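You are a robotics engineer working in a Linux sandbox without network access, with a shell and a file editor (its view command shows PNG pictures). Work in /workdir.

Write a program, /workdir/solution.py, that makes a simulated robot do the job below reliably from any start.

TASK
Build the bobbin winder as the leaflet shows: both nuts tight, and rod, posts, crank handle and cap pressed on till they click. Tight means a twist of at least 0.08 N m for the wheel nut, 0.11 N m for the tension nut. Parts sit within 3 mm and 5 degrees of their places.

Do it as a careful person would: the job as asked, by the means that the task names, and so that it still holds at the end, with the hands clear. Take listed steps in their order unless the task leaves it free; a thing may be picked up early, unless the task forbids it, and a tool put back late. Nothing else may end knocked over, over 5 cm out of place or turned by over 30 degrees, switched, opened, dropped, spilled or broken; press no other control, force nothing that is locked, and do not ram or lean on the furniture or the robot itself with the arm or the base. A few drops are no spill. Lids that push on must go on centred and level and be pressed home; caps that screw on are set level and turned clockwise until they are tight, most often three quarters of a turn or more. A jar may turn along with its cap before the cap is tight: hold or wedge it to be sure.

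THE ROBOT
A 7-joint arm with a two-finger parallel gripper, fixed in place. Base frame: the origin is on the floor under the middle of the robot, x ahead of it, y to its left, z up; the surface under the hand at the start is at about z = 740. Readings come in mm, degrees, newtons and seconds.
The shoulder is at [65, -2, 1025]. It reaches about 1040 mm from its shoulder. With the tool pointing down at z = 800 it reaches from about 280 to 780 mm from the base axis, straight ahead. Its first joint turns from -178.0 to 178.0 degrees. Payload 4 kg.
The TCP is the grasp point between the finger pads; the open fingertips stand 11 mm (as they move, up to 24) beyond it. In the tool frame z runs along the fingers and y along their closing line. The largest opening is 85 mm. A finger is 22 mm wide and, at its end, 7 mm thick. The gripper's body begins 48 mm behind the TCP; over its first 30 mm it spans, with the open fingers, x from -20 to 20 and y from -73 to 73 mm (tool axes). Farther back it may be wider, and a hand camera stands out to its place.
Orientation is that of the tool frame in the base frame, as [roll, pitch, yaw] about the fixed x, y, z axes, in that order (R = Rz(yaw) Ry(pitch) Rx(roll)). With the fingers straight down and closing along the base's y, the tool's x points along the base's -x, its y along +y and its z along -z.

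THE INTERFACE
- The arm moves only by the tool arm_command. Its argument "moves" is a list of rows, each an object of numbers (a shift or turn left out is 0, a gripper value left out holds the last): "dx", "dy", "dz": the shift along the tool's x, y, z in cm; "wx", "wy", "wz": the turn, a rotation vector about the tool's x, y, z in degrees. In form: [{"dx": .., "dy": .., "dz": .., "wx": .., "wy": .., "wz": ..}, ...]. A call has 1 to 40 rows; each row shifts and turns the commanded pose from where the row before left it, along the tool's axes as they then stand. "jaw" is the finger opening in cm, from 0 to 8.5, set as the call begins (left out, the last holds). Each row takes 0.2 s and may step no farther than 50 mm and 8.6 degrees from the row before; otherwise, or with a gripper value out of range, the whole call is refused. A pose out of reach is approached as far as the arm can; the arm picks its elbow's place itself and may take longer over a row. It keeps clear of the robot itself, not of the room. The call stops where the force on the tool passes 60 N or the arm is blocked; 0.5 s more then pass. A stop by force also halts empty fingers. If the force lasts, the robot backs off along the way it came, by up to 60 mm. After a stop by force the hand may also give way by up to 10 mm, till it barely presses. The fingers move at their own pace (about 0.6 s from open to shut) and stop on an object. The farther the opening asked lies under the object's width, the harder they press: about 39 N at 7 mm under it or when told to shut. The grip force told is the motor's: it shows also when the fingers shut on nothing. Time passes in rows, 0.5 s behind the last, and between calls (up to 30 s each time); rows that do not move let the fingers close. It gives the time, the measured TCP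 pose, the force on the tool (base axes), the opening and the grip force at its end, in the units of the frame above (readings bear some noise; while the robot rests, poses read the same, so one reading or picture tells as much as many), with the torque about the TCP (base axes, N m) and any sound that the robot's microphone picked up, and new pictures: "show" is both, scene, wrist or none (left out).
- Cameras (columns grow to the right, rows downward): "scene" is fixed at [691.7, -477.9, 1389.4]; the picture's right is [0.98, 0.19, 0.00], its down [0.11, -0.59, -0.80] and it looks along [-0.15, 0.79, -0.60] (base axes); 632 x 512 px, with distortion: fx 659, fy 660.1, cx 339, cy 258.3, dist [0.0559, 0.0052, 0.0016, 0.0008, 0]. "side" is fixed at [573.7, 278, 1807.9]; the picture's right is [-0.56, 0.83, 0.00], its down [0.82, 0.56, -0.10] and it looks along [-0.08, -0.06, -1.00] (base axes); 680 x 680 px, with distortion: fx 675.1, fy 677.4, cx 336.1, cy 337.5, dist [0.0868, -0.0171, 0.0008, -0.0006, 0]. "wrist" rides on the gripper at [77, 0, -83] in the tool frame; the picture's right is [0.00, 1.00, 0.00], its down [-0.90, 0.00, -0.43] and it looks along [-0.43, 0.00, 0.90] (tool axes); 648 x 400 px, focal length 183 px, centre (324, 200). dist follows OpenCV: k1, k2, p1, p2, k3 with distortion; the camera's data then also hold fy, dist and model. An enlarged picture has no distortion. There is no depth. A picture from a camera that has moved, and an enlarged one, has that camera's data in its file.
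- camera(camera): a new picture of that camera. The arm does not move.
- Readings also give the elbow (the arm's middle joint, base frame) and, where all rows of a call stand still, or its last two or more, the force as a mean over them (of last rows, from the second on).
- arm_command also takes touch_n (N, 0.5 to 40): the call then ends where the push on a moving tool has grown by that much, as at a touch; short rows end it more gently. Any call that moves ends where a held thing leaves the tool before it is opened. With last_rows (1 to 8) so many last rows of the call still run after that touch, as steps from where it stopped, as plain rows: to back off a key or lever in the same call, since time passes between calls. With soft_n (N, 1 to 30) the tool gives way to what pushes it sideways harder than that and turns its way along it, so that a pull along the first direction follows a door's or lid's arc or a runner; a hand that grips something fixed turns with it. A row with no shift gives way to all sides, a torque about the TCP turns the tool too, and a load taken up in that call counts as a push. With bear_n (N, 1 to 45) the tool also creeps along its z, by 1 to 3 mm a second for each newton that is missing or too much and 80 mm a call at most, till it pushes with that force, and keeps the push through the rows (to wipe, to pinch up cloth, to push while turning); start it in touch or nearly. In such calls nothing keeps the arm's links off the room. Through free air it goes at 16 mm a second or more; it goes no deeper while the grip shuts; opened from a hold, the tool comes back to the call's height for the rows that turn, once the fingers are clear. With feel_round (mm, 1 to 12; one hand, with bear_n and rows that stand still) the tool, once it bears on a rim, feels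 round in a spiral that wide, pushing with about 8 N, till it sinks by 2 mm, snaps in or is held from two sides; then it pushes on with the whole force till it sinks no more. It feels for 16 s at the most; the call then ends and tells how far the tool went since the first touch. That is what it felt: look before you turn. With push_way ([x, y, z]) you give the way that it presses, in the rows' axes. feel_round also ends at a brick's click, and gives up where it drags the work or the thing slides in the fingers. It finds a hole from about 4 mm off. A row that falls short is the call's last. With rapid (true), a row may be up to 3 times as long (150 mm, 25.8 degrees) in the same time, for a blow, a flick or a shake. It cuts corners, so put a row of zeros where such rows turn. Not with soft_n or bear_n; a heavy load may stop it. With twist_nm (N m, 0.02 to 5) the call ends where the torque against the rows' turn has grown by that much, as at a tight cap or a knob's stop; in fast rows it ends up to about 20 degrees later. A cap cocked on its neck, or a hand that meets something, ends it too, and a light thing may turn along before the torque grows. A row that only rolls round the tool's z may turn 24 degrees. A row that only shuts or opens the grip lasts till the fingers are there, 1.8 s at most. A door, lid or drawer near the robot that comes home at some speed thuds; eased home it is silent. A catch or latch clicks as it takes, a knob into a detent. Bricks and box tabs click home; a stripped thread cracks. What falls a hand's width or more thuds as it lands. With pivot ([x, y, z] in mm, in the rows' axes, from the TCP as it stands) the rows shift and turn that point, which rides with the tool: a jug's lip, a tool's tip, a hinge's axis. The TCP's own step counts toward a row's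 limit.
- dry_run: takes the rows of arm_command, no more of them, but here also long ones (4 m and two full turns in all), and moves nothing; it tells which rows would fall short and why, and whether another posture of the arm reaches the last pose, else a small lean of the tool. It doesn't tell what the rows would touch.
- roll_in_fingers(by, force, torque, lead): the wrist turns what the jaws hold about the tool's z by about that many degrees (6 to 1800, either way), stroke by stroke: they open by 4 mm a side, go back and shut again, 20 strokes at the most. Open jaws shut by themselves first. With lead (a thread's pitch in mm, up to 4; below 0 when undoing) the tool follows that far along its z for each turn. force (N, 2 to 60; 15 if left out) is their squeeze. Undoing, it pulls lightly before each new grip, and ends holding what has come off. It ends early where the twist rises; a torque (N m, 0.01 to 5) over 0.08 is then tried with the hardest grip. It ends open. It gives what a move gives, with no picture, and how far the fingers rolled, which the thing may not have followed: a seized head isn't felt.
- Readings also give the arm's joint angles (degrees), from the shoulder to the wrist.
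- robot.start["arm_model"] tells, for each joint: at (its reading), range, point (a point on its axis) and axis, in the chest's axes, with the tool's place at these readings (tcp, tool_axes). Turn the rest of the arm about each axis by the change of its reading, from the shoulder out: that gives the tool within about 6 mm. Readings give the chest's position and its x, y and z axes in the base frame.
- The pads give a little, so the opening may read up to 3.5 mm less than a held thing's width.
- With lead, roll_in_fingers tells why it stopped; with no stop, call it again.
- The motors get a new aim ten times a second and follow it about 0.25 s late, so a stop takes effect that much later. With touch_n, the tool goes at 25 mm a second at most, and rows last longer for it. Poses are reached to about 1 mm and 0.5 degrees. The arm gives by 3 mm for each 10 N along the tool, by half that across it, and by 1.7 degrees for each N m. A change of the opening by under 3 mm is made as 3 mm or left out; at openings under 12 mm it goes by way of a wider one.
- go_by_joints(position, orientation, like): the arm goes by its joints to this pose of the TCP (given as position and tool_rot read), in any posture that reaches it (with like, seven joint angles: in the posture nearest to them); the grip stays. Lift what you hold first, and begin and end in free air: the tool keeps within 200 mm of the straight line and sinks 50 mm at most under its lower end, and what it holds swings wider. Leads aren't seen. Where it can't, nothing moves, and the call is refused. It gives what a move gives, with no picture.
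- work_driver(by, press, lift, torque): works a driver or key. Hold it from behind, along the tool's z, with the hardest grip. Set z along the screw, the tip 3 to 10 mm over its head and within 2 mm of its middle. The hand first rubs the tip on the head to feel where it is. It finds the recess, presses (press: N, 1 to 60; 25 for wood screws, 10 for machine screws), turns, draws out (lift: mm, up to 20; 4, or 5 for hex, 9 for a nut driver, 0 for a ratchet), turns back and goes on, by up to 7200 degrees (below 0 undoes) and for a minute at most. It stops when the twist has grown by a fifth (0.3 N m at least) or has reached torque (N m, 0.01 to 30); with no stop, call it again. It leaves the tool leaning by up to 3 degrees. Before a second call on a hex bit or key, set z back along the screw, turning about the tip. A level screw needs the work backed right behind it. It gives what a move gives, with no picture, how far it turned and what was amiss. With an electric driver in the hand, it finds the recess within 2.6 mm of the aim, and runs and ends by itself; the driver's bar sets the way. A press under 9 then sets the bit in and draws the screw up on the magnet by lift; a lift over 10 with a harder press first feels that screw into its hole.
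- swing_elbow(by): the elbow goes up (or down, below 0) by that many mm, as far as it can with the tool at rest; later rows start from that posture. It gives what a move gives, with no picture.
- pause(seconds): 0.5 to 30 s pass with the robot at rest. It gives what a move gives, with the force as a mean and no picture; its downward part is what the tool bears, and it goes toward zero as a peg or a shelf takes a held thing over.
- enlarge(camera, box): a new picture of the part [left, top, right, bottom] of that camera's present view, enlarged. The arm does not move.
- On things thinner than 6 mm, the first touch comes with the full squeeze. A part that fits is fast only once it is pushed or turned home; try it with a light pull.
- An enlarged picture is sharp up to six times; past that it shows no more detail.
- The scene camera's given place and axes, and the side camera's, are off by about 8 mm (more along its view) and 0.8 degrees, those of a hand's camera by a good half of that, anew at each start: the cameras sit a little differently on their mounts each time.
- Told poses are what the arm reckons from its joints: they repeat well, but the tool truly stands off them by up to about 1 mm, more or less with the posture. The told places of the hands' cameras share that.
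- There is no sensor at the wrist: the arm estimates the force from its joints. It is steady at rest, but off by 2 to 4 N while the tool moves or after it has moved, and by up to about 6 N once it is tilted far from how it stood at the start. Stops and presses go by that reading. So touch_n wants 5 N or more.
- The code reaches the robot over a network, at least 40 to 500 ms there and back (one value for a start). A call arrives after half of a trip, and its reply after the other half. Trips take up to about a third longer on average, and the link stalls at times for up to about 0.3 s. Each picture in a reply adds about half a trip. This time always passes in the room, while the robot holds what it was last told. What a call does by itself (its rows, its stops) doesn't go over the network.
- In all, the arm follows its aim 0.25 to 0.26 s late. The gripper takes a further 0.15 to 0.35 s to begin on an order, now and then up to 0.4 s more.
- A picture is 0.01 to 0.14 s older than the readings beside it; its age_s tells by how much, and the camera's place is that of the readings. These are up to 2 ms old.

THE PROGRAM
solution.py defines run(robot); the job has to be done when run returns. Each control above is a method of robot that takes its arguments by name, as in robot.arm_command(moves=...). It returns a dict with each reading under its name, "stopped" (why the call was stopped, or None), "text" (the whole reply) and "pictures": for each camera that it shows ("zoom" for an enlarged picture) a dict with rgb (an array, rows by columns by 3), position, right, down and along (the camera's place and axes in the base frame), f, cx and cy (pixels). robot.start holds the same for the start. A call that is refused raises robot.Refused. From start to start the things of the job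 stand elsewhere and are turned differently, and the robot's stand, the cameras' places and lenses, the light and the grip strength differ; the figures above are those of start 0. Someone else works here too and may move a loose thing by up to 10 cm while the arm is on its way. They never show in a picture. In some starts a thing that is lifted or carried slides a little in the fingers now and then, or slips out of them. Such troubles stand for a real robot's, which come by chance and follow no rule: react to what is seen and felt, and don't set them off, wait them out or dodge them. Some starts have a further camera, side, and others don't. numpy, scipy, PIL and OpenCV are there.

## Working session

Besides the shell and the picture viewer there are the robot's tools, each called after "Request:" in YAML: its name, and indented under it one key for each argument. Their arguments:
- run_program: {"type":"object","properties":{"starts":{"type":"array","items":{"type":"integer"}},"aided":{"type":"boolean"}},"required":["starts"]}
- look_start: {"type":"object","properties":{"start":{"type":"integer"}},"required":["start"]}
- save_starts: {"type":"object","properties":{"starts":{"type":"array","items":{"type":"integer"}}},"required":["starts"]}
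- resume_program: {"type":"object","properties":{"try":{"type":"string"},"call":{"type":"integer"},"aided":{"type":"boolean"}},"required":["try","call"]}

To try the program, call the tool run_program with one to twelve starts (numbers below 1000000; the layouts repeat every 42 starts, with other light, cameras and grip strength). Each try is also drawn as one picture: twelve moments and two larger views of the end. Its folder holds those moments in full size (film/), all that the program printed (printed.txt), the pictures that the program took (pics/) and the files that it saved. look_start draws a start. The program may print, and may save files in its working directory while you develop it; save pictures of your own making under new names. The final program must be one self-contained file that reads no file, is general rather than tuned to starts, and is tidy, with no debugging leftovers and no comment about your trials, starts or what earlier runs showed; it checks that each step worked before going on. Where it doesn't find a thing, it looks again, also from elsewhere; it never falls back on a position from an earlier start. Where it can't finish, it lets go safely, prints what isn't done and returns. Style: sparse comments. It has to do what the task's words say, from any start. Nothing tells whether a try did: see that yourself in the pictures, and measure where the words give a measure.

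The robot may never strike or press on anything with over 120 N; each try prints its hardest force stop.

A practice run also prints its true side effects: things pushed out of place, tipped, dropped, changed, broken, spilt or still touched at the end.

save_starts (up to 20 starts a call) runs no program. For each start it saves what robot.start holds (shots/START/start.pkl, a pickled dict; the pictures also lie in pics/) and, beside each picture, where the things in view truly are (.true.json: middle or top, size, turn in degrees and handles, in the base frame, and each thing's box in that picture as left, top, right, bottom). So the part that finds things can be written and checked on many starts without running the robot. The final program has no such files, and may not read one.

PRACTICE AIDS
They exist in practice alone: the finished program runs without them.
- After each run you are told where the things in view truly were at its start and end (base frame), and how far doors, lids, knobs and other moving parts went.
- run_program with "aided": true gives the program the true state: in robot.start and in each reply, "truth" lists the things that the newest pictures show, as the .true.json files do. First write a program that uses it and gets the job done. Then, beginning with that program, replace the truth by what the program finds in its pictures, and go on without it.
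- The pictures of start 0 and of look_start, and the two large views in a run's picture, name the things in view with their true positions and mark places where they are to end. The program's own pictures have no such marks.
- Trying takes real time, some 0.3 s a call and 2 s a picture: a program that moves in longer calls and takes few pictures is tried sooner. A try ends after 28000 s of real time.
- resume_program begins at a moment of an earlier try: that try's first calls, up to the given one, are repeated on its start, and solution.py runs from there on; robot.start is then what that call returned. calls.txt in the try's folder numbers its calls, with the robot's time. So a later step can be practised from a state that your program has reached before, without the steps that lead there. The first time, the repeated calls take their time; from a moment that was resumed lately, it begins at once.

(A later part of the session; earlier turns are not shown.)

```bash
cd /workdir && ls && wc -l src/* solution.py
```

```text
dev
pics
runs
shots
solution.py
src
start0
   129 src/10_geometry.py
   247 src/20_shapes.py
    73 src/30_hand.py
   178 src/40_vision.py
   206 src/50_arm.py
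   117 src/60_room.py
   192 src/62_finder.py
   181 src/65_planner.py
    30 src/68_steps.py
    71 src/70_pilot.py
   186 src/75_survey.py
   269 src/80_handling.py
    88 src/90_job.py
  1991 solution.py
  3958 total
```

```bash
cd /workdir && cat src/10_* src/20_* src/30_*
```

```text
"""Builds the bobbin winder of the leaflet. Lengths are in mm, angles in degrees."""
import contextlib
import functools
import itertools
from collections import namedtuple

import cv2
import numpy as np
from scipy import ndimage
from scipy.optimize import linear_sum_assignment
from scipy.spatial.transform import Rotation

X, Y, Z = np.eye(3)
LEVEL = X + Y
norm = np.linalg.norm


class Setback(Exception):
    """A step went wrong and may be tried again."""


# ---------------------------------------------------------------- geometry

def unit(v):
    v = np.asarray(v, float)
    return v / (norm(v, axis=-1, keepdims=True) + 1e-12)


def angle(a, b):
    return np.degrees(np.arccos(np.clip((unit(a) * unit(b)).sum(-1), -1, 1)))


def wrap(degrees):
    return (degrees + 180) % 360 - 180


def bearing(v):
    return np.degrees(np.arctan2(v[1], v[0]))


def turn(axis, degrees):
    spin = np.radians(degrees)[..., None] * unit(axis)
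    return cv2.Rodrigues(spin)[0] if spin.ndim == 1 else Rotation.from_rotvec(spin).as_matrix()


def swing(a, b):
    """The least rotation that takes direction a to direction b."""
    return turn(np.cross(a, b) + 1e-9 * X, angle(a, b))


def frame(place=(0, 0, 0), rotation=np.eye(3)):
    pose = np.zeros(np.broadcast_shapes(np.shape(place)[:-1], rotation.shape[:-2]) + (4, 4))
    pose[..., :3, :3], pose[..., :3, 3], pose[..., 3, 3] = rotation, place, 1
    return pose


def inv(pose):
    return frame(-pose[:3, :3].T @ pose[:3, 3], pose[:3, :3].T)


def carry(pose, points):
    return np.asarray(points) @ pose[:3, :3].T + pose[:3, 3]


def shifted(pose, by):
    return frame(by) @ pose


def twist(x):
    return frame(x[:3], Rotation.from_rotvec(np.radians(x[3:6])).as_matrix())


def about(point, rotation):
    return frame(point - rotation @ point, rotation)


def grid(*axes):
    return np.stack(np.meshgrid(*axes, indexing="ij"), -1).reshape(-1, len(axes)).astype(float)


def span(reach, step):
    return np.arange(-round(reach / step), round(reach / step) + 1) * step


def level_shifts(reach, step):
    return grid(span(reach, step), span(reach, step), [0])


def yawed(pose, yaws):
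    return [about(pose[:3, 3], turn(Z, yaw)) @ pose for yaw in yaws]


HALF_TURN = frame(rotation=turn(Z, 180))


class Solid:
    """A box, or a cylinder along its z."""

    def __init__(self, pose, half, is_round=False):
        self.pose, self.half, self.is_round = pose, np.asarray(half, float), is_round
        self.back = inv(pose)

    def distance(self, points):
        x, y, z = np.abs(carry(self.back, points)).T
        if self.is_round:
            x, y = np.hypot(x, y), y - 1e3
        x, y, z = x - self.half[0], y - self.half[1], z - self.half[2]
        outside = np.sqrt(np.maximum(x, 0) ** 2 + np.maximum(y, 0) ** 2 + np.maximum(z, 0) ** 2)
        return outside + np.minimum(np.maximum(np.maximum(x, y), z), 0)

    def hides(self, eye, points, grow=0.0):
        start, half = carry(self.back, eye)[:, None], self.half[:, None] + grow
        way = self.back[:3, :3] @ (points - eye).T + 1e-9
        a, b = (-half - start) / way, (half - start) / way
        enter, leave = np.minimum(a, b).max(0), np.maximum(a, b).min(0)
        if self.is_round:
            square = way[0] ** 2 + way[1] ** 2
            middle = -(way[0] * start[0] + way[1] * start[1]) / square
            outside = start[0] ** 2 + start[1] ** 2 - half[0] ** 2
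            root = np.sqrt(np.maximum(middle ** 2 - outside / square, 0))
            enter, leave = np.maximum(enter, middle - root), np.minimum(leave, middle + root)
        return (enter < leave) & (enter < 1) & (leave > 0)


def hidden(solids, eye, points):
    mask = np.zeros(len(points), bool)
    for solid in solids:
        mask |= solid.hides(eye, points)
    return mask
# ---------------------------------------------------------------- the kit

def circle(radius, z, count):
    a = np.arange(count) * 2 * np.pi / count
    return (np.column_stack([radius * np.cos(a), radius * np.sin(a), np.full(count, z)]),
            np.column_stack([-np.sin(a), np.cos(a), np.zeros(count)]))


def stroke(a, b, step):
    count = max(1, round(norm(b - a) / step))
    points = a + (np.arange(count)[:, None] + 0.5) / count * (b - a)
    return points, np.tile(unit(b - a), (count, 1)), np.full(count, norm(b - a) / count)


def joined(pieces):
    return tuple(np.concatenate(column) for column in zip(*pieces))


class Shape:
    """Gives its outline as points, tangents and lengths, and its bulk as solids."""
    extras = ()

    def edges(self, eye, step):
        pieces = [self.own_edges(eye, step)]
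        for shape, offset in self.extras:
            points, tangents, lengths = shape.edges(eye - offset, min(step, 1.0))
            pieces.append((points + offset, tangents, lengths))
        return joined(pieces)

    def solids(self, pose):
        return self.own_solids(pose) + [
            solid for shape, offset in self.extras for solid in shape.solids(pose @ frame(offset))]


class Turned(Shape):
    """A body of revolution; its profile of (radius, height) runs out, up and in again."""
    CELL = 0.1

    def __init__(self, name, profile, bulk=None, grip=None, tint=None, either_way=False,
                 lying=90, waist=(0, 0), marks=(), extras=()):
        self.name, self.tint, self.either_way, self.lying = name, tint, either_way, lying
        self.waist, self.marks, self.extras = waist, marks, extras
        self.profile = np.array(profile, float)
        self.radius, self.height = self.profile.max(0)
        self.bulk = bulk or [(self.radius, 0, self.height)]
        self.grip = grip or self.bulk[0]
        self.reach = np.hypot(self.radius, self.height / 2)
        along = np.roll(self.profile, -1, 0) - self.profile
        self.normals = unit(along[:, ::-1] * [1, -1])
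        cells = np.round(self.profile / self.CELL).astype(np.int32) + [0, 5]
        section = np.zeros(cells.max(0)[::-1] + 5, np.uint8)
        self.section = cv2.erode(cv2.fillPoly(section, [cells], 1), np.ones((5, 5))) > 0

    def own_solids(self, pose):
        return [Solid(pose @ frame(Z * (low + high) / 2), (r, r, (high - low) / 2), True)
                for r, low, high in self.bulk]

    def covered(self, eye, points):
        steps = np.cumsum(np.linspace(0.5, max(0.8, self.reach / 12), 40))
        probes = points[:, None] + unit(eye - points)[:, None] * steps[:, None]
        rows = np.clip(probes[..., 2] / self.CELL + 5.5, 0, len(self.section) - 1)
        columns = np.minimum(np.hypot(probes[..., 0], probes[..., 1]) / self.CELL + 0.5,
                             self.section.shape[1] - 1)
        return self.section[rows.astype(int), columns.astype(int)].any(1)

    def own_edges(self, eye, step):
        points, tangents, lengths = self.outline(round(angle(eye, Z) / 2), round(8 * np.log(norm(eye))), step)
        spin = turn(Z, bearing(eye)).T
        return points @ spin, tangents @ spin, lengths

    @functools.lru_cache(maxsize=3000)
    def outline(self, slant, distance, step):
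        eye = np.exp(distance / 8) * turn(Y, 2 * slant)[:, 2]
        off, pieces = abs(eye[0]) + 1e-6, []
        creases = zip(self.profile, np.roll(self.normals, 1, 0), self.normals)
        for (r, z), before, after in [*creases, *((mark, (1, 0), (1, 0.6)) for mark in self.marks)]:
            if r < 1:
                continue
            count = max(12, round(2 * np.pi * r / step))
            points, tangents = circle(r, z, count)
            out = points[:, :2] @ eye[:2] / r - r
            a, b = (n[0] * out + n[1] * (eye[2] - z) > 0 for n in (before, after))
            crowded = (norm(self.profile - (r, z), axis=1) < 1.5).sum() > 1
            inside = (angle(before, after) > 28) * (0.3 if crowded else 0.6)
            weight = np.where(a & b, inside, a | b) * 2 * np.pi * r / count
            pieces.append((points[weight > 0], tangents[weight > 0], weight[weight > 0]))
        for low, high, n in zip(self.profile, np.roll(self.profile, -1, 0), self.normals):
            cosine = (low[0] - n[1] * (eye[2] - low[1]) / n[0]) / off if n[0] > 0.3 else 2
            if abs(cosine) < 1 and norm(high - low) > 1.5:
                for a in (-np.arccos(cosine), np.arccos(cosine)):
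                    ends = [np.array([r * np.cos(a), r * np.sin(a), z]) for r, z in (low, high)]
                    pieces.append(stroke(*ends, step))
        points, tangents, lengths = joined(pieces)
        seen = ~self.covered(eye, points)
        return points[seen], tangents[seen], lengths[seen]

    @functools.lru_cache(maxsize=None)
    def skin(self, step):
        """Points over the sides and ends of the bulk."""
        rings = [(r, z) for r, low, high in self.bulk
                 for z in np.linspace(low, high, 2 + int((high - low) / step))]
        rings += [(s, z) for r, low, high in self.bulk for z in (low, high)
                  for s in np.arange(r - step, 0, -step)]
        return np.vstack([circle(r, z, max(4, round(2 * np.pi * r / step)))[0] for r, z in rings])

    def lowest(self, rise):
        """Height of the lowest point over the origin, when the axis has this upward part."""
        return (self.profile @ [-np.sqrt(max(0, 1 - rise ** 2)), rise]).min()

    def resting(self, spot, tilt, yaw=0.0):
        """The pose with the axis tilted so far from upright and the middle over a spot."""
        rotation = turn(Z, yaw) @ turn(Y, tilt)
        return frame(spot - LEVEL * rotation[:, 2] * self.height / 2 - Z * self.lowest(rotation[2, 2]),
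                     rotation)


class Slab(Shape):
    """A plate whose origin is the middle of its top."""

    def __init__(self, name, half, thickness, holes=(), extras=()):
        self.name, self.half, self.thickness = name, np.array(half, float), thickness
        self.holes, self.extras = holes, extras
        self.corners = np.array([[-1, -1, 0], [1, -1, 0], [1, 1, 0], [-1, 1, 0]]) * [*self.half, 0]

    def own_solids(self, pose):
        return [Solid(pose @ frame(-Z * self.thickness / 2), (*self.half, self.thickness / 2))]

    def own_edges(self, eye, step):
        pieces = []
        for a, b in zip(self.corners, np.roll(self.corners, -1, 0)):
            slant = unit(a + b) @ unit(eye - (a + b) / 2)
            # A side face seen as a sliver blurs with the edge above it.
            if not 0 < slant < 0.12:
                points, tangents, lengths = stroke(a, b, 3 * step)
                pieces.append((points, tangents, lengths / 3))
        for x, y, r in self.holes:
            points, tangents = circle(r, 0, 24)
            pieces.append((points + [x, y, 0], tangents, np.full(24, r / 4)))
        return joined(pieces)


def ring(outer, bore, height, bevel=0.8):
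    top = height - bevel
    return [(bore, bevel), (bore + bevel, 0), (outer - bevel, 0), (outer, bevel),
            (outer, top), (outer - bevel, height), (bore + bevel, height), (bore, top)]


def pin(radius, height, bevel=1.0):
    return Turned("pin", [(0, 0), (radius, 0), (radius, height - bevel),
                          (radius - bevel, height), (0, height)])


STEEL = "grey, or yellow or green where it mirrors"
CRANK = np.array([39.0, 0, 12])
CRANK_PIN = pin(3.5, 14)
COLLAR = Turned("brass collar", ring(10.5, 5.3, 10), tint="yellow", either_way=True)
WHEEL = Turned("drive wheel", [(5.25, 0), (49, 0), (50, 1), (50, 11), (49, 12), (27, 12), (24, 6.4),
                               (14.1, 6.4), (14.1, 25), (13.1, 26), (5.25, 26)],
               bulk=[(50, 0, 12), (14, 12, 26)], grip=(14, 12, 25), tint="red",
               extras=[(CRANK_PIN, CRANK)])
SPINDLE = Turned("tyred spindle", [(5.25, 0), (9, 0), (10.6, 0.8), (11.5, 3), (11.5, 9), (10.6, 11.2),
                                   (9, 12), (9, 35), (8, 36), (2.8, 36), (2.8, 47), (1.8, 48), (0, 48),
                                   (0, 24), (5.25, 24)],
                 bulk=[(11.5, 0, 12), (9, 12, 36), (2.8, 36, 48)], grip=(9, 12, 35), tint=STEEL,
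                 lying=95.5)
HANDLE = Turned("crank handle", [(3.7, 0.8), (4.5, 0), (7, 0), (8, 1), (8, 29.6), (5.6, 32), (0, 32),
                                 (0, 16), (3.7, 16)], grip=(8, 1, 30), tint="yellow")
WHEEL_NUT = Turned("wheel nut", ring(13, 3.3, 13), tint="grey", either_way=True)
DISC = Turned("tension disc", [(3.3, 0), (12.5, 1.5), (12.5, 3.3), (3.3, 4.8)],
              grip=(12.5, 1.5, 3.3), tint=STEEL, either_way=True)
SPRING = Turned("tension spring", [(5.5, 0), (6.8, 0), (6.8, 16), (5.5, 16)], tint=STEEL,
                either_way=True, marks=[(6.8, z) for z in (2.7, 5.3, 8, 10.7, 13.3)])
TENSION_NUT = Turned("tension nut", ring(11, 3.3, 13), tint="yellow", either_way=True)
RED_POST = Turned("red post", [(0, 0), (4, 0), (5, 1), (5, 12), (8, 12), (8, 68), (6, 70), (0, 70)],
                  bulk=[(5, 0, 12), (8, 12, 70)], grip=(8, 12, 68), tint="red")
GUIDE = Turned("white post", [(0, 0), (2.2, 0), (3, 0.8), (3, 12), (7, 12), (7, 34), (3.6, 37), (7, 40),
                              (7, 46.3), (5.2, 48), (0, 48)],
               bulk=[(3, 0, 12), (7, 12, 48)], grip=(7, 12, 46), waist=(34, 40), tint="grey")
ROD = Turned("spool rod", [(0, 0), (3, 0), (4, 1), (4, 12), (8, 12), (8, 18), (3.2, 18), (3.2, 95),
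                           (2.2, 96), (0, 96)],
             bulk=[(4, 0, 12), (8, 12, 18), (3.2, 18, 96)], grip=(3.2, 18, 95), tint=STEEL,
             lying=93.6)
SEAT = Turned("spool seat", ring(22, 3.6, 9), tint="grey", either_way=True)
SPOOL = Turned("large spool", [(3.6, 0.8), (4.4, 0), (19.2, 0), (20, 0.8), (20, 3), (19, 3), (19, 55),
                               (20, 55), (20, 57.2), (19.2, 58), (4.4, 58), (3.6, 57.2)],
               tint="yellow and grey", either_way=True)
CAP = Turned("cap", [(3.4, 0.8), (4.2, 0), (11.4, 0), (12, 0.6), (12, 12), (11.6, 13.3), (10.6, 14.4),
                     (9, 15), (0, 16), (0, 11), (3.4, 11)], grip=(12, 0.5, 12.5), tint="blue")
BOBBIN = Turned("metal bobbin", [(3, 0), (12.7, 0), (12.7, 1), (4.5, 1), (4.5, 10), (12.7, 10),
                                 (12.7, 11), (3, 11)], grip=(12.7, 10, 11), tint="blue", either_way=True)

AXLE_AT, SPINDLE_AT, STUD_AT = np.array([[92.0, 8, 0], [30.3, 8, 0], [-62, -42, 0]])
ROD_AT, GUIDE_AT, RED_POST_AT = np.array([[-108.0, 36, 0], [-122, -42, 0], [-4, -26, 0]])
PEGS_AT = np.array([[-50.0, 46, 0], [-8, 50, 0]])
AXLE = Turned("axle", [(0, 0), (5, 0), (5, 36.5), (4, 37.5), (3, 37.5), (3, 47.5), (2, 48.5), (0, 48.5)],
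              bulk=[(5, 0, 37.5), (3, 37.5, 48.5)])
STUD = Turned("stud", [(0, 0), (7, 0), (7, 6.5), (6, 7.5), (3, 7.5), (3, 45.6), (2, 46.6), (0, 46.6)],
              bulk=[(7, 0, 7.5), (3, 7.5, 46.6)])
SPINDLE_PIN, PEG = pin(5, 29.6, 1.5), pin(2.8, 12)
BASE = Slab("winder base", (150, 70), 22,
            holes=[(*ROD_AT[:2], 4.3), (*GUIDE_AT[:2], 3.25), (*RED_POST_AT[:2], 5.25)],
            extras=[(AXLE, AXLE_AT), (SPINDLE_PIN, SPINDLE_AT), (STUD, STUD_AT),
                    (PEG, PEGS_AT[0]), (PEG, PEGS_AT[1])])
RACK_SLOTS = [(DISC, (0, -116, 8)), (DISC, (58, -116, 8)),
              (ROD, (-58, 116, -12)), (RED_POST, (58, 116, -12))]
RACK = Slab("rack", (85, 145), 16, holes=[(0, 116, 3.3)],
            extras=[(pin(6, 8, 0.1), np.array([x, -116.0, 0])) for x in (0, 58)])
LEAFLET, LEAFLET_SLOPE = Slab("leaflet", (210, 148.5), 220), 60
TABLE, TABLE_HEIGHT = Slab("table", (420, 294.5), 30), 740.0

KIT = [COLLAR, COLLAR, WHEEL, SPINDLE, HANDLE, WHEEL_NUT, DISC, DISC, SPRING, TENSION_NUT,
       RED_POST, GUIDE, ROD, SEAT, SPOOL, CAP, BOBBIN, BOBBIN, BOBBIN]


class Thing:
    def __init__(self, shape, pose):
        self.shape, self.pose = shape, pose

    @property
    def place(self):
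        return self.pose[:3, 3]

    @property
    def axis(self):
        return self.pose[:3, 2]

    @property
    def middle(self):
        return self.place + self.axis * self.shape.height / 2

    @property
    def lies(self):
        return bool(abs(self.axis[2]) < 0.5)

    @property
    def top(self):
        return self.place[2] - self.shape.lowest(-self.axis[2])

    def solids(self):
        return self.shape.solids(self.pose)

    def reversed(self):
        return Thing(self.shape, self.pose @ about(Z * self.shape.height / 2, turn(X, 180)))

    def inset(self, points):
        """How far points lie within a slab's outline."""
        return (self.shape.half - np.abs(carry(inv(self.pose), points)[..., :2])).min(-1)
# ---------------------------------------------------------------- the hand's shape

LENS = frame((77, -0.4, -82.55), turn(Y, -25.487) @ turn(Z, 90))
WIDE_OPEN = 85.0
PAD_HALF, PAD_LENGTH = 11.0, 37.0


def tip_reach(opening):
    """How far the fingertips stand beyond the TCP."""
    return np.interp(opening, [0, 12, 25, 40, 60, 85], [24.2, 24.5, 24.0, 22.4, 18.9, 11.1])


def hand_boxes(opening):
    """Lower and upper corners of the hand's boxes in the tool frame; the first four are fingers."""
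    h, tip = opening / 2, tip_reach(opening)
    paired = [((-11, h, tip - 38), (11, h + 7, tip)),
              ((-9, h + 7, tip - 45), (9, h + 13.5, tip - 5)),
              ((-14, h + 1, tip - 60), (14, h + 31, tip - 39)),
              ((-20, max(h - 14, h / 2 + 2), -92), (20, max(64, h + 31), tip - 56))]
    boxes = []
    for (x0, y0, z0), (x1, y1, z1) in paired:
        boxes += [((x0, y0, z0), (x1, y1, z1)), ((x0, -y1, z0), (x1, -y0, z1))]
    boxes += [((-20, -42, -100), (20, 42, -48)), ((-53, -17, -116), (-30, 17, -81)),
              ((60, -22, -114), (95, 22, -82)), ((30, -42, -162), (75, 42, -135)),
              ((-38, -38, -200), (38, 38, -98)), ((-46, -46, -360), (46, 46, -200))]
    return np.array(boxes, float)


def hand_solids(pose, opening):
    """The part of the hand that its camera sees."""
    return [Solid(pose @ frame((low + high) / 2), (high - low) / 2 + 0.6)
            for low, high in hand_boxes(opening)[:9]]


@functools.lru_cache(maxsize=None)
def hand_skin(opening):
    """For each box of the hand, points over it and the extra room that it wants."""
    pieces = []
    for k, (low, high) in enumerate(hand_boxes(opening)):
        step, extra = (4, 0) if k < 4 else (9, 3) if k < 11 else (20, 10)
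        box = grid(*(np.linspace(a, b, 2 + int((b - a) / step)) for a, b in zip(low, high)))
        pieces.append((box[(np.isclose(box, low) | np.isclose(box, high)).any(1)], extra))
    return pieces


class Body:
    """What moves with the tool: the hand at some opening and the thing that it holds."""

    def __init__(self, opening, held=None):
        self.pieces = list(hand_skin(round(2 * opening) / 2))
        if held:
            self.pieces.append((carry(held.pose, held.shape.skin(6)), 0))
        self.centres = np.array([points.mean(0) for points, _ in self.pieces])
        self.radii = np.array([norm(points - points.mean(0), axis=1).max() + extra
                               for points, extra in self.pieces])

    def lowest(self, pose):
        return min(carry(pose, points)[:, 2].min() for points, _ in self.pieces)

    def gap(self, poses, solids, enough):
        """The least distance to the solids over these poses, told up to enough."""
        poses = np.reshape(poses, (-1, 4, 4))
        turns, places = np.swapaxes(poses[:, :3, :3], 1, 2), poses[:, None, :3, 3]
        centres = (self.centres @ turns + places).reshape(-1, 3)
        for solid in solids:
            near = solid.distance(centres).reshape(len(poses), -1) < self.radii + enough
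            for k in np.flatnonzero(near.any(0)):
                points, extra = self.pieces[k]
                points = (points @ turns[near[:, k]] + places[near[:, k]]).reshape(-1, 3)
                enough = min(enough, solid.distance(points).min() - extra)
                if enough < 0:
                    return enough
        return enough
```

```bash
cd /workdir && cat src/40_* src/50_*
```

```text
# ---------------------------------------------------------------- pictures

CHANCE = 0.17  # share of an outline that clutter may bear out


class View:
    """A picture with the pose of its camera and the solids that stand in its way."""

    def __init__(self, rgb, pose, focal, centre, blinds=()):
        self.rgb, self.pose, self.focal, self.centre = rgb, pose, focal, np.asarray(centre, float)
        self.blinds, self.source = list(blinds), self

    @property
    def eye(self):
        return self.pose[:3, 3]

    def tone(self):
        return cv2.GaussianBlur(16 * np.sqrt(self.rgb.astype(np.float32) + 12), (0, 0), 0.7)

    def grain(self):
        """Edge direction as (cos 2a, sin 2a), faded where the edge drowns in noise."""
        gx, gy = (cv2.Sobel(self.tone, cv2.CV_32F, *order) / 8 for order in ((1, 0), (0, 1)))
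        xx, yy, xy = (cv2.GaussianBlur((a * b).sum(2), (0, 0), 0.8)
                      for a, b in ((gx, gx), (gy, gy), (gx, gy)))
        power = xx + yy
        floor = 3 * np.median(power[::3, ::3]) + 4 + 0.5 * cv2.GaussianBlur(power, (0, 0), 2.5)
        return np.dstack([xx - yy, 2 * xy]) / (power + floor)[..., None]

    def pixels(self, local):
        return self.centre + self.focal * local[..., :2] / np.maximum(local[..., 2:], 1)

    def project(self, points):
        return self.pixels(carry(inv(self.pose), points))

    def within(self, pixels, margin=2):
        size = np.array(self.rgb.shape[1::-1])
        return ((pixels > margin) & (pixels < size - 1 - margin)).all(-1)

    def shows(self, points, solids=()):
        return (self.source.within(self.source.project(points))
                & ~hidden([*self.blinds, *solids], self.eye, points))

    def patch(self, point, radius, scale, solids=()):
        """The view turned to face a point, at so many pixels to the mm there."""
        way = carry(inv(self.pose), point)
        rotation, focal, half = swing(Z, way), scale * norm(way), int(radius * scale)
        fine = 2 if focal * way[2] < 0.6 * self.focal * norm(way) else 1
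        size = (2 * half + 1) * fine
        old = np.array([[self.focal, 0, self.centre[0]], [0, self.focal, self.centre[1]], [0, 0, 1]])
        new = np.array([[1, 0, (1 - size) / 2], [0, 1, (1 - size) / 2], [0, 0, focal * fine]])
        rgb = cv2.warpPerspective(self.rgb, old @ rotation @ new, (size, size),
                                  flags=cv2.WARP_INVERSE_MAP | cv2.INTER_CUBIC,
                                  borderMode=cv2.BORDER_REPLICATE)
        rgb = cv2.resize(rgb, (2 * half + 1,) * 2, interpolation=cv2.INTER_AREA)
        view = View(rgb, self.pose @ frame(rotation=rotation), focal, (half, half),
                    [s for s in (*self.blinds, *solids) if s.hides(self.eye, point[None], radius)[0]])
        view.source = self
        return view

    def shrunk(self, times):
        rgb = cv2.resize(self.rgb, None, fx=1 / times, fy=1 / times, interpolation=cv2.INTER_AREA)
        return View(rgb, self.pose, self.focal / times, (self.centre + 0.5) / times - 0.5, self.blinds)


def sample(image, pixels):
    pixels = pixels.astype(np.float32)
    return cv2.remap(image, pixels[..., 0], pixels[..., 1], cv2.INTER_LINEAR,
                     borderMode=cv2.BORDER_REPLICATE)


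class Trace:
    """The edges of a shape as one view should show them."""

    def __init__(self, shape, pose, view, solids=(), step=1.0):
        points, tangents, lengths = shape.edges(carry(inv(pose), view.eye), step)
        seen = view.shows(carry(pose, points), solids)
        self.view, self.points, self.lengths = view, points[seen], lengths[seen]
        self.pixels = view.project(carry(pose, self.points))
        along = view.project(carry(pose, self.points + 0.1 * tangents[seen])) - self.pixels
        self.across = unit(along)[:, ::-1] * [1, -1]

    def support(self, shifts=np.zeros((1, 1, 2))):
        """Length of outline that the picture bears out, for each shift in pixels."""
        if not len(self.points):
            return np.zeros(len(shifts))
        x, y = self.across.T
        wanted = np.column_stack([x * x - y * y, 2 * x * y]) * self.lengths[:, None]
        pixels, shifts = self.pixels.astype(np.float32), shifts.astype(np.float32)
        found = cv2.remap(self.view.grain, pixels[:, 0] + shifts[..., 0], pixels[:, 1] + shifts[..., 1],
                          cv2.INTER_LINEAR)
        return found.reshape(len(shifts), -1) @ wanted.ravel().astype(np.float32)

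    def offsets(self, reach):
        """Distance across the outline to the best edge in the picture, and that edge's weight."""
        steps = np.arange(-int(reach) - 2, int(reach) + 3)
        line = self.pixels[:, None] + steps[:, None] * self.across[:, None]
        along = self.across[:, None, ::-1] * [1, -1]
        tones = sum(sample(self.view.tone, line + a * along) for a in (-1.5, 0, 1.5)) / 3
        slope = norm(tones[:, 2:] - tones[:, :-2], axis=2) / 2
        mid, steps = slope[:, 1:-1], steps[2:-2]
        peak = (mid >= slope[:, :-2]) & (mid > slope[:, 2:])
        best = (peak * mid / (mid + 8) * np.exp(-0.85 * (steps / reach) ** 2)).argmax(1)
        rows = np.arange(len(best))
        a, b, c = (slope[rows, best + k] for k in range(3))
        offset = steps[best] + np.clip(0.5 * (a - c) / np.minimum(a - 2 * b + c, -1e-6), -0.5, 0.5)
        return offset, peak[rows, best] * b * b / (b * b + 25) * self.lengths


def fit_edges(shape, views, placing, spread, reaches, solids=(), mounting=None):
    """Finds x so that the shape at placing(x) lies on the pictures' edges; spread is x's prior."""
    spread = np.asarray(spread, float)
    x = np.zeros(len(spread))
    told, prior = [view.pose for view in views], np.diag(1 / spread ** 2)
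    mounting = mounting or (lambda x: np.eye(4))
    for reach in reaches:
        rows = []
        nudged = [(placing(x + d), mounting(x + d)) for d in 0.01 * np.eye(len(x))]
        for view, camera in zip(views, told):
            trace = Trace(shape, placing(x), view, solids)
            if len(trace.points) > 3:
                moved = [view.pixels(carry(inv(camera @ mount) @ pose, trace.points))
                         for pose, mount in nudged]
                slopes = ((moved - trace.pixels) * trace.across).sum(2).T / 0.01
                rows.append((slopes, *trace.offsets(reach)))
        if not rows:
            break
        slopes, offsets, weights = joined(rows)
        step = np.zeros(len(x))
        for scale in (0.7, 0.7, 0.4, 0.3, 0.3, 0.3):
            robust = weights / (1 + ((offsets - slopes @ step) / (scale * reach)) ** 2) ** 2
            step = np.linalg.solve(slopes.T * robust @ slopes + prior,
                                   slopes.T * robust @ offsets - prior @ x)
        x += step
        for view, camera in zip(views, told):
            view.pose = camera @ mounting(x)
    return x


def agreement(shape, pose, views, solids=()):
    """Share of the outline in view that the pictures bear out."""
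    traces = [Trace(shape, pose, view, solids) for view in views]
    return sum(t.support()[0] for t in traces) / (sum(t.lengths.sum() for t in traces) + 5)


def slid(pose):
    """Placing by a shift and a turn about the vertical."""
    return lambda x: frame(pose[:3, 3] + x[:3], turn(Z, x[3]) @ pose[:3, :3])


def best_shift(shape, pose, views, shifts, solids=(), step=1.0, exact=False):
    """Of these shifts, the one that the pictures bear out best: support, length in view, shift."""
    total, length = np.zeros(len(shifts)), 0.0
    for view in views:
        trace = Trace(shape, pose, view, solids, step)
        if len(trace.points):
            points = carry(pose, trace.points if exact else trace.points.mean(0, keepdims=True))
            total += np.concatenate([
                trace.support(view.project(points + some[:, None]) - view.project(points))
                for some in np.array_split(shifts, 1 + len(shifts) // 2000)])
            length += trace.lengths.sum()
    return total.max(), length, shifts[total.argmax()]


def ranked_poses(shape, poses, views, shifts, **options):
    tries = [(*best_shift(shape, pose, views, shifts, **options), pose) for pose in poses]
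    tries.sort(key=lambda t: CHANCE * t[1] - t[0])
    return [shifted(pose, shift) for _, _, shift, pose in tries]


def best_pose(shape, poses, views, shifts, **options):
    return ranked_poses(shape, poses, views, shifts, **options)[0]


def fitted(shape, pose, views, spread, solids=()):
    """The pose, shifted and turned about the vertical on to the pictures' edges."""
    return slid(pose)(fit_edges(shape, views, slid(pose), spread, [4, 3, 2, 2], solids))
# ---------------------------------------------------------------- the arm

SHOULDER = np.array([60.0, 0, 1024.9])
UPPER_ARM, FOREARM, HAND_LENGTH = 420.8, 314.3, 309.5


def pointing_down(yaw):
    """Tool axes with the fingers down and the camera's side toward this bearing."""
    return turn(Z, yaw) @ np.diag([1.0, -1, -1])


def posture(poses):
    """Joint angles with the elbow up; NaN out of reach."""
    wrist = poses[..., :3, 3] - HAND_LENGTH * poses[..., :3, 2] - SHOULDER
    cosine = ((wrist ** 2).sum(-1) - UPPER_ARM ** 2 - FOREARM ** 2) / (2 * UPPER_ARM * FOREARM)
    elbow = np.arccos(np.where(np.abs(cosine) < 1, cosine, np.nan))
    slew = np.arctan2(wrist[..., 1], wrist[..., 0])
    lift = (np.arctan2(norm(wrist[..., :2], axis=-1), wrist[..., 2])
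            - np.arctan2(FOREARM * np.sin(elbow), UPPER_ARM + FOREARM * np.cos(elbow)))
    forearm = turn(Z, np.degrees(slew)) @ turn(Y, np.degrees(np.nan_to_num(lift + elbow)))
    m = np.swapaxes(forearm, -1, -2) @ poses[..., :3, :3] * [-1, -1, 1]
    return np.degrees(np.stack([slew, lift, 0 * slew, elbow, -np.arctan2(m[..., 1, 2], m[..., 0, 2]),
                                np.arccos(np.clip(m[..., 2, 2], -1, 1)),
                                -np.arctan2(m[..., 2, 1], -m[..., 2, 0])], -1))


def tool_axes(joints):
    q = joints.T
    return turn(Z, q[0]) @ turn(Y, q[1] + q[3]) @ turn(Z, -q[4]) @ turn(Y, q[5]) @ turn(Z, 180 - q[6])


def strain(poses):
    """Near 0 for easy poses, 1 and more near the joints' limits, infinite past them."""
    q = posture(poses)
    slack = np.stack([(q[..., 3] - 16) / 25, (143 - q[..., 3]) / 14, (105 - np.abs(q[..., 4])) / 50,
                      (q[..., 5] - 16) / 20, (111 - q[..., 5]) / 10,
                      (152 - np.abs(q[..., 6])) / 40], -1)
    return np.where((slack > 0).all(-1), (np.clip(1 - slack, 0, 1) ** 2).sum(-1), np.inf)


def within_reach(poses):
    """Poses moved level, toward or away from the robot, till the elbow can bend to them."""
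    wrist = poses[..., :3, 3] - HAND_LENGTH * poses[..., :3, 2] - SHOULDER
    level, length = wrist * LEVEL, np.clip(norm(wrist, axis=-1, keepdims=True), 265, 729)
    return shifted(poses, unit(level) * np.sqrt(length ** 2 - wrist[..., 2:] ** 2) - level)


def outward(point):
    return unit((point - SHOULDER) * LEVEL)


def leaning(point, roll, lean):
    """Tool axes at a point: rolled from the easiest turn, with the fingers leaning outward."""
    return turn(np.cross(outward(point), Z), lean) @ pointing_down(bearing(outward(point)) + roll)


def between(a, b, step=30.0, step_turn=8.0, count=1):
    """Poses along the straight way from a, which is left out, to b."""
    way = b[:3, 3] - a[:3, 3]
    spin = Rotation.from_matrix(a[:3, :3].T @ b[:3, :3]).as_rotvec()
    count = max(count, int(np.ceil(max(norm(way) / step, np.degrees(norm(spin)) / step_turn))))
    shares = np.arange(1, count + 1)[:, None] / count
    return frame(a[:3, 3] + shares * way, a[:3, :3] @ Rotation.from_rotvec(shares * spin).as_matrix())


def sweep(a, b, bow=0.0, step=42.0, step_turn=7.5):
    """Poses from a, which is left out, round the robot to b, drawn in midway by the bow."""
    start, end = posture(a), posture(b)
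    if np.isnan(start + end).any():
        return between(a, b, step, step_turn)
    near, far = a[:3, 3] - SHOULDER, b[:3, 3] - SHOULDER
    slew = wrap(bearing(far) - bearing(near))
    way = turn(Z, -slew) @ far - near

    def along(shares):
        s = shares[:, None]
        places = near + s * way - bow * np.sin(np.pi * s) * outward(a[:3, 3])
        places = SHOULDER + (turn(Z, slew * shares) @ places[..., None])[..., 0]
        return within_reach(frame(places, tool_axes(start + s * (end - start))))

    shares = np.linspace(0, 1, 61)
    poses = along(shares)
    turns = Rotation.from_matrix(poses[:, :3, :3])
    lengths = np.maximum(norm(np.diff(poses[:, :3, 3], axis=0), axis=1) / step,
                         np.degrees((turns[:-1].inv() * turns[1:]).magnitude()) / step_turn)
    gone = np.append(0, np.cumsum(lengths + 1e-9))
    return along(np.interp(np.linspace(0, gone[-1], int(gone[-1]) + 2)[1:], gone, shares))


class Arm:
    """The robot's controls, with the commanded pose (aim) kept beside the measured one."""

    def __init__(self, robot):
        self.robot, self.mount, self.clicks = robot, np.eye(4), 0
        self.note(robot.start)
        self.aim = self.pose
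        picture = robot.start["pictures"]["wrist"]
        self.focal, self.centre = picture["f"], np.array([picture["cx"], picture["cy"]], float)
        self.size = np.array(picture["rgb"].shape[1::-1])

    def note(self, reply):
        rotation = Rotation.from_euler("xyz", reply["tool_rot"], degrees=True)
        self.pose = frame(reply["position"], rotation.as_matrix())
        self.joints, self.opening = np.array(reply["joint angles"]), reply["grip_width"]
        self.force, self.squeeze = np.array(reply["ft_force"]), reply["gripper_force"]
        self.stopped, self.text, self.at_rest = reply["stopped"], reply["text"], False
        self.clicks += any(line.startswith("heard") and ("snap" in line or "click" in line)
                           for line in self.text.splitlines())
        return reply

    def follow(self, poses, **options):
        """Goes through these poses, a row each; tells whether it got to the last."""
        for first in range(0, len(poses), 40):
            way = np.array([self.aim, *poses[first:first + 40]])
            rows = []
            for a, b in zip(way, way[1:]):
                step = inv(a) @ b
                spin = Rotation.from_matrix(step[:3, :3]).as_rotvec(degrees=True)
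                rows.append(dict(zip(("dx", "dy", "dz", "wx", "wy", "wz"),
                                     map(float, (*step[:3, 3] / 10, *spin)))))
            self.note(self.robot.arm_command(moves=rows, **options))
            self.aim = way[-1]
            if "out of reach" in self.text:
                self.aim = self.pose
                return False
            if self.stopped:
                fine = np.vstack([between(a, b, 0.1, 0.1) for a, b in zip(way, way[1:])])
                self.aim = fine[norm((fine - self.pose) * [20, 20, 20, 1], axis=(1, 2)).argmin()]
                return False
        return True

    def glide(self, poses, **options):
        """Follows poses through free air, where the measured pose tells how the aim has drifted."""
        if not self.follow(poses, **options):
            raise Setback(self.stopped or "a pose was out of reach")
        self.aim = between(self.aim, self.pose, count=3)[0]

    def line(self, pose, step=30.0, **options):
        return self.follow(between(self.aim, pose, step), **options)

    def shift(self, by, step=30.0, **options):
        return self.line(shifted(self.aim, by), step, **options)

    def jaw(self, opening):
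        self.note(self.robot.arm_command(moves=[{}], jaw=float(np.clip(opening, 0, WIDE_OPEN)) / 10))

    def go_by_joints(self, pose):
        like = posture(pose)
        euler = Rotation.from_matrix(pose[:3, :3]).as_euler("xyz", degrees=True)
        try:
            self.note(self.robot.go_by_joints(
                position=pose[:3, 3].tolist(), orientation=euler.tolist(),
                like=(self.joints if np.isnan(like).any() else like).tolist()))
        except self.robot.Refused:
            return False
        self.aim = self.pose if self.stopped else pose
        return not self.stopped

    def rest(self):
        if not self.at_rest:
            self.note(self.robot.pause(seconds=0.8))
        self.at_rest = True

    def picture(self, middle=None, zoom=1.0):
        self.rest()
        if zoom <= 1:
            shot = self.robot.camera(camera="wrist")["pictures"]["wrist"]
        else:
            half = self.size / (2 * min(zoom, 6))
            middle = np.clip(middle, half, self.size - half)
            box = [round(v) for v in (*(middle - half), *(middle + half))]
            shot = self.robot.enlarge(camera="wrist", box=box)["pictures"]["zoom"]
        told = camera_pose(shot)
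        self.pose = told @ inv(LENS)
        return View(shot["rgb"], told @ self.mount, shot["f"], (shot["cx"] - 0.5, shot["cy"] - 0.5),
                    hand_solids(self.pose, self.opening))

    def blank(self, pose):
        """The view from a pose of the tool, without its picture."""
        return View(np.empty((*self.size[::-1], 0)), pose @ LENS @ self.mount, self.focal, self.centre,
                    hand_solids(pose, WIDE_OPEN))

    def look(self, point, radius):
        """An enlarged picture of a ball round this point."""
        pixels = self.blank(self.pose).project(point + radius * unit(grid(*[(-1, 0, 1)] * 3)))
        low, high = pixels.min(0), pixels.max(0)
        return self.picture((low + high) / 2, (self.size / (high - low)).min())

    def panorama(self, points, zoom=4):
        """The whole picture, pieced together from enlarged ones where it shows these points."""
        whole = self.picture()
        rgb = cv2.resize(whole.rgb, None, fx=zoom, fy=zoom)
        (width, height), tile = self.size, self.size // zoom
        pixels = whole.project(points[whole.shows(points)])
        for column, row in np.unique(pixels // tile, axis=0).astype(int):
            sharp = self.picture((np.array([column, row]) + 0.5) * tile, zoom).rgb
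            piece = rgb[row * height:(row + 1) * height, column * width:(column + 1) * width]
            sharp = cv2.resize(sharp, (width, height)).astype(np.float32)
            gain = (cv2.blur(piece.astype(np.float32), (91, 91)) + 2) / (cv2.blur(sharp, (91, 91)) + 2)
            piece[:] = np.clip(sharp * gain + 0.5, 0, 255)
        return View(rgb, whole.pose, zoom * whole.focal, zoom * (whole.centre + 0.5) - 0.5, whole.blinds)


def camera_pose(shot):
    u, _, vt = np.linalg.svd(np.column_stack([shot["right"], shot["down"], shot["along"]]))
    return frame(shot["position"], u @ vt)
```

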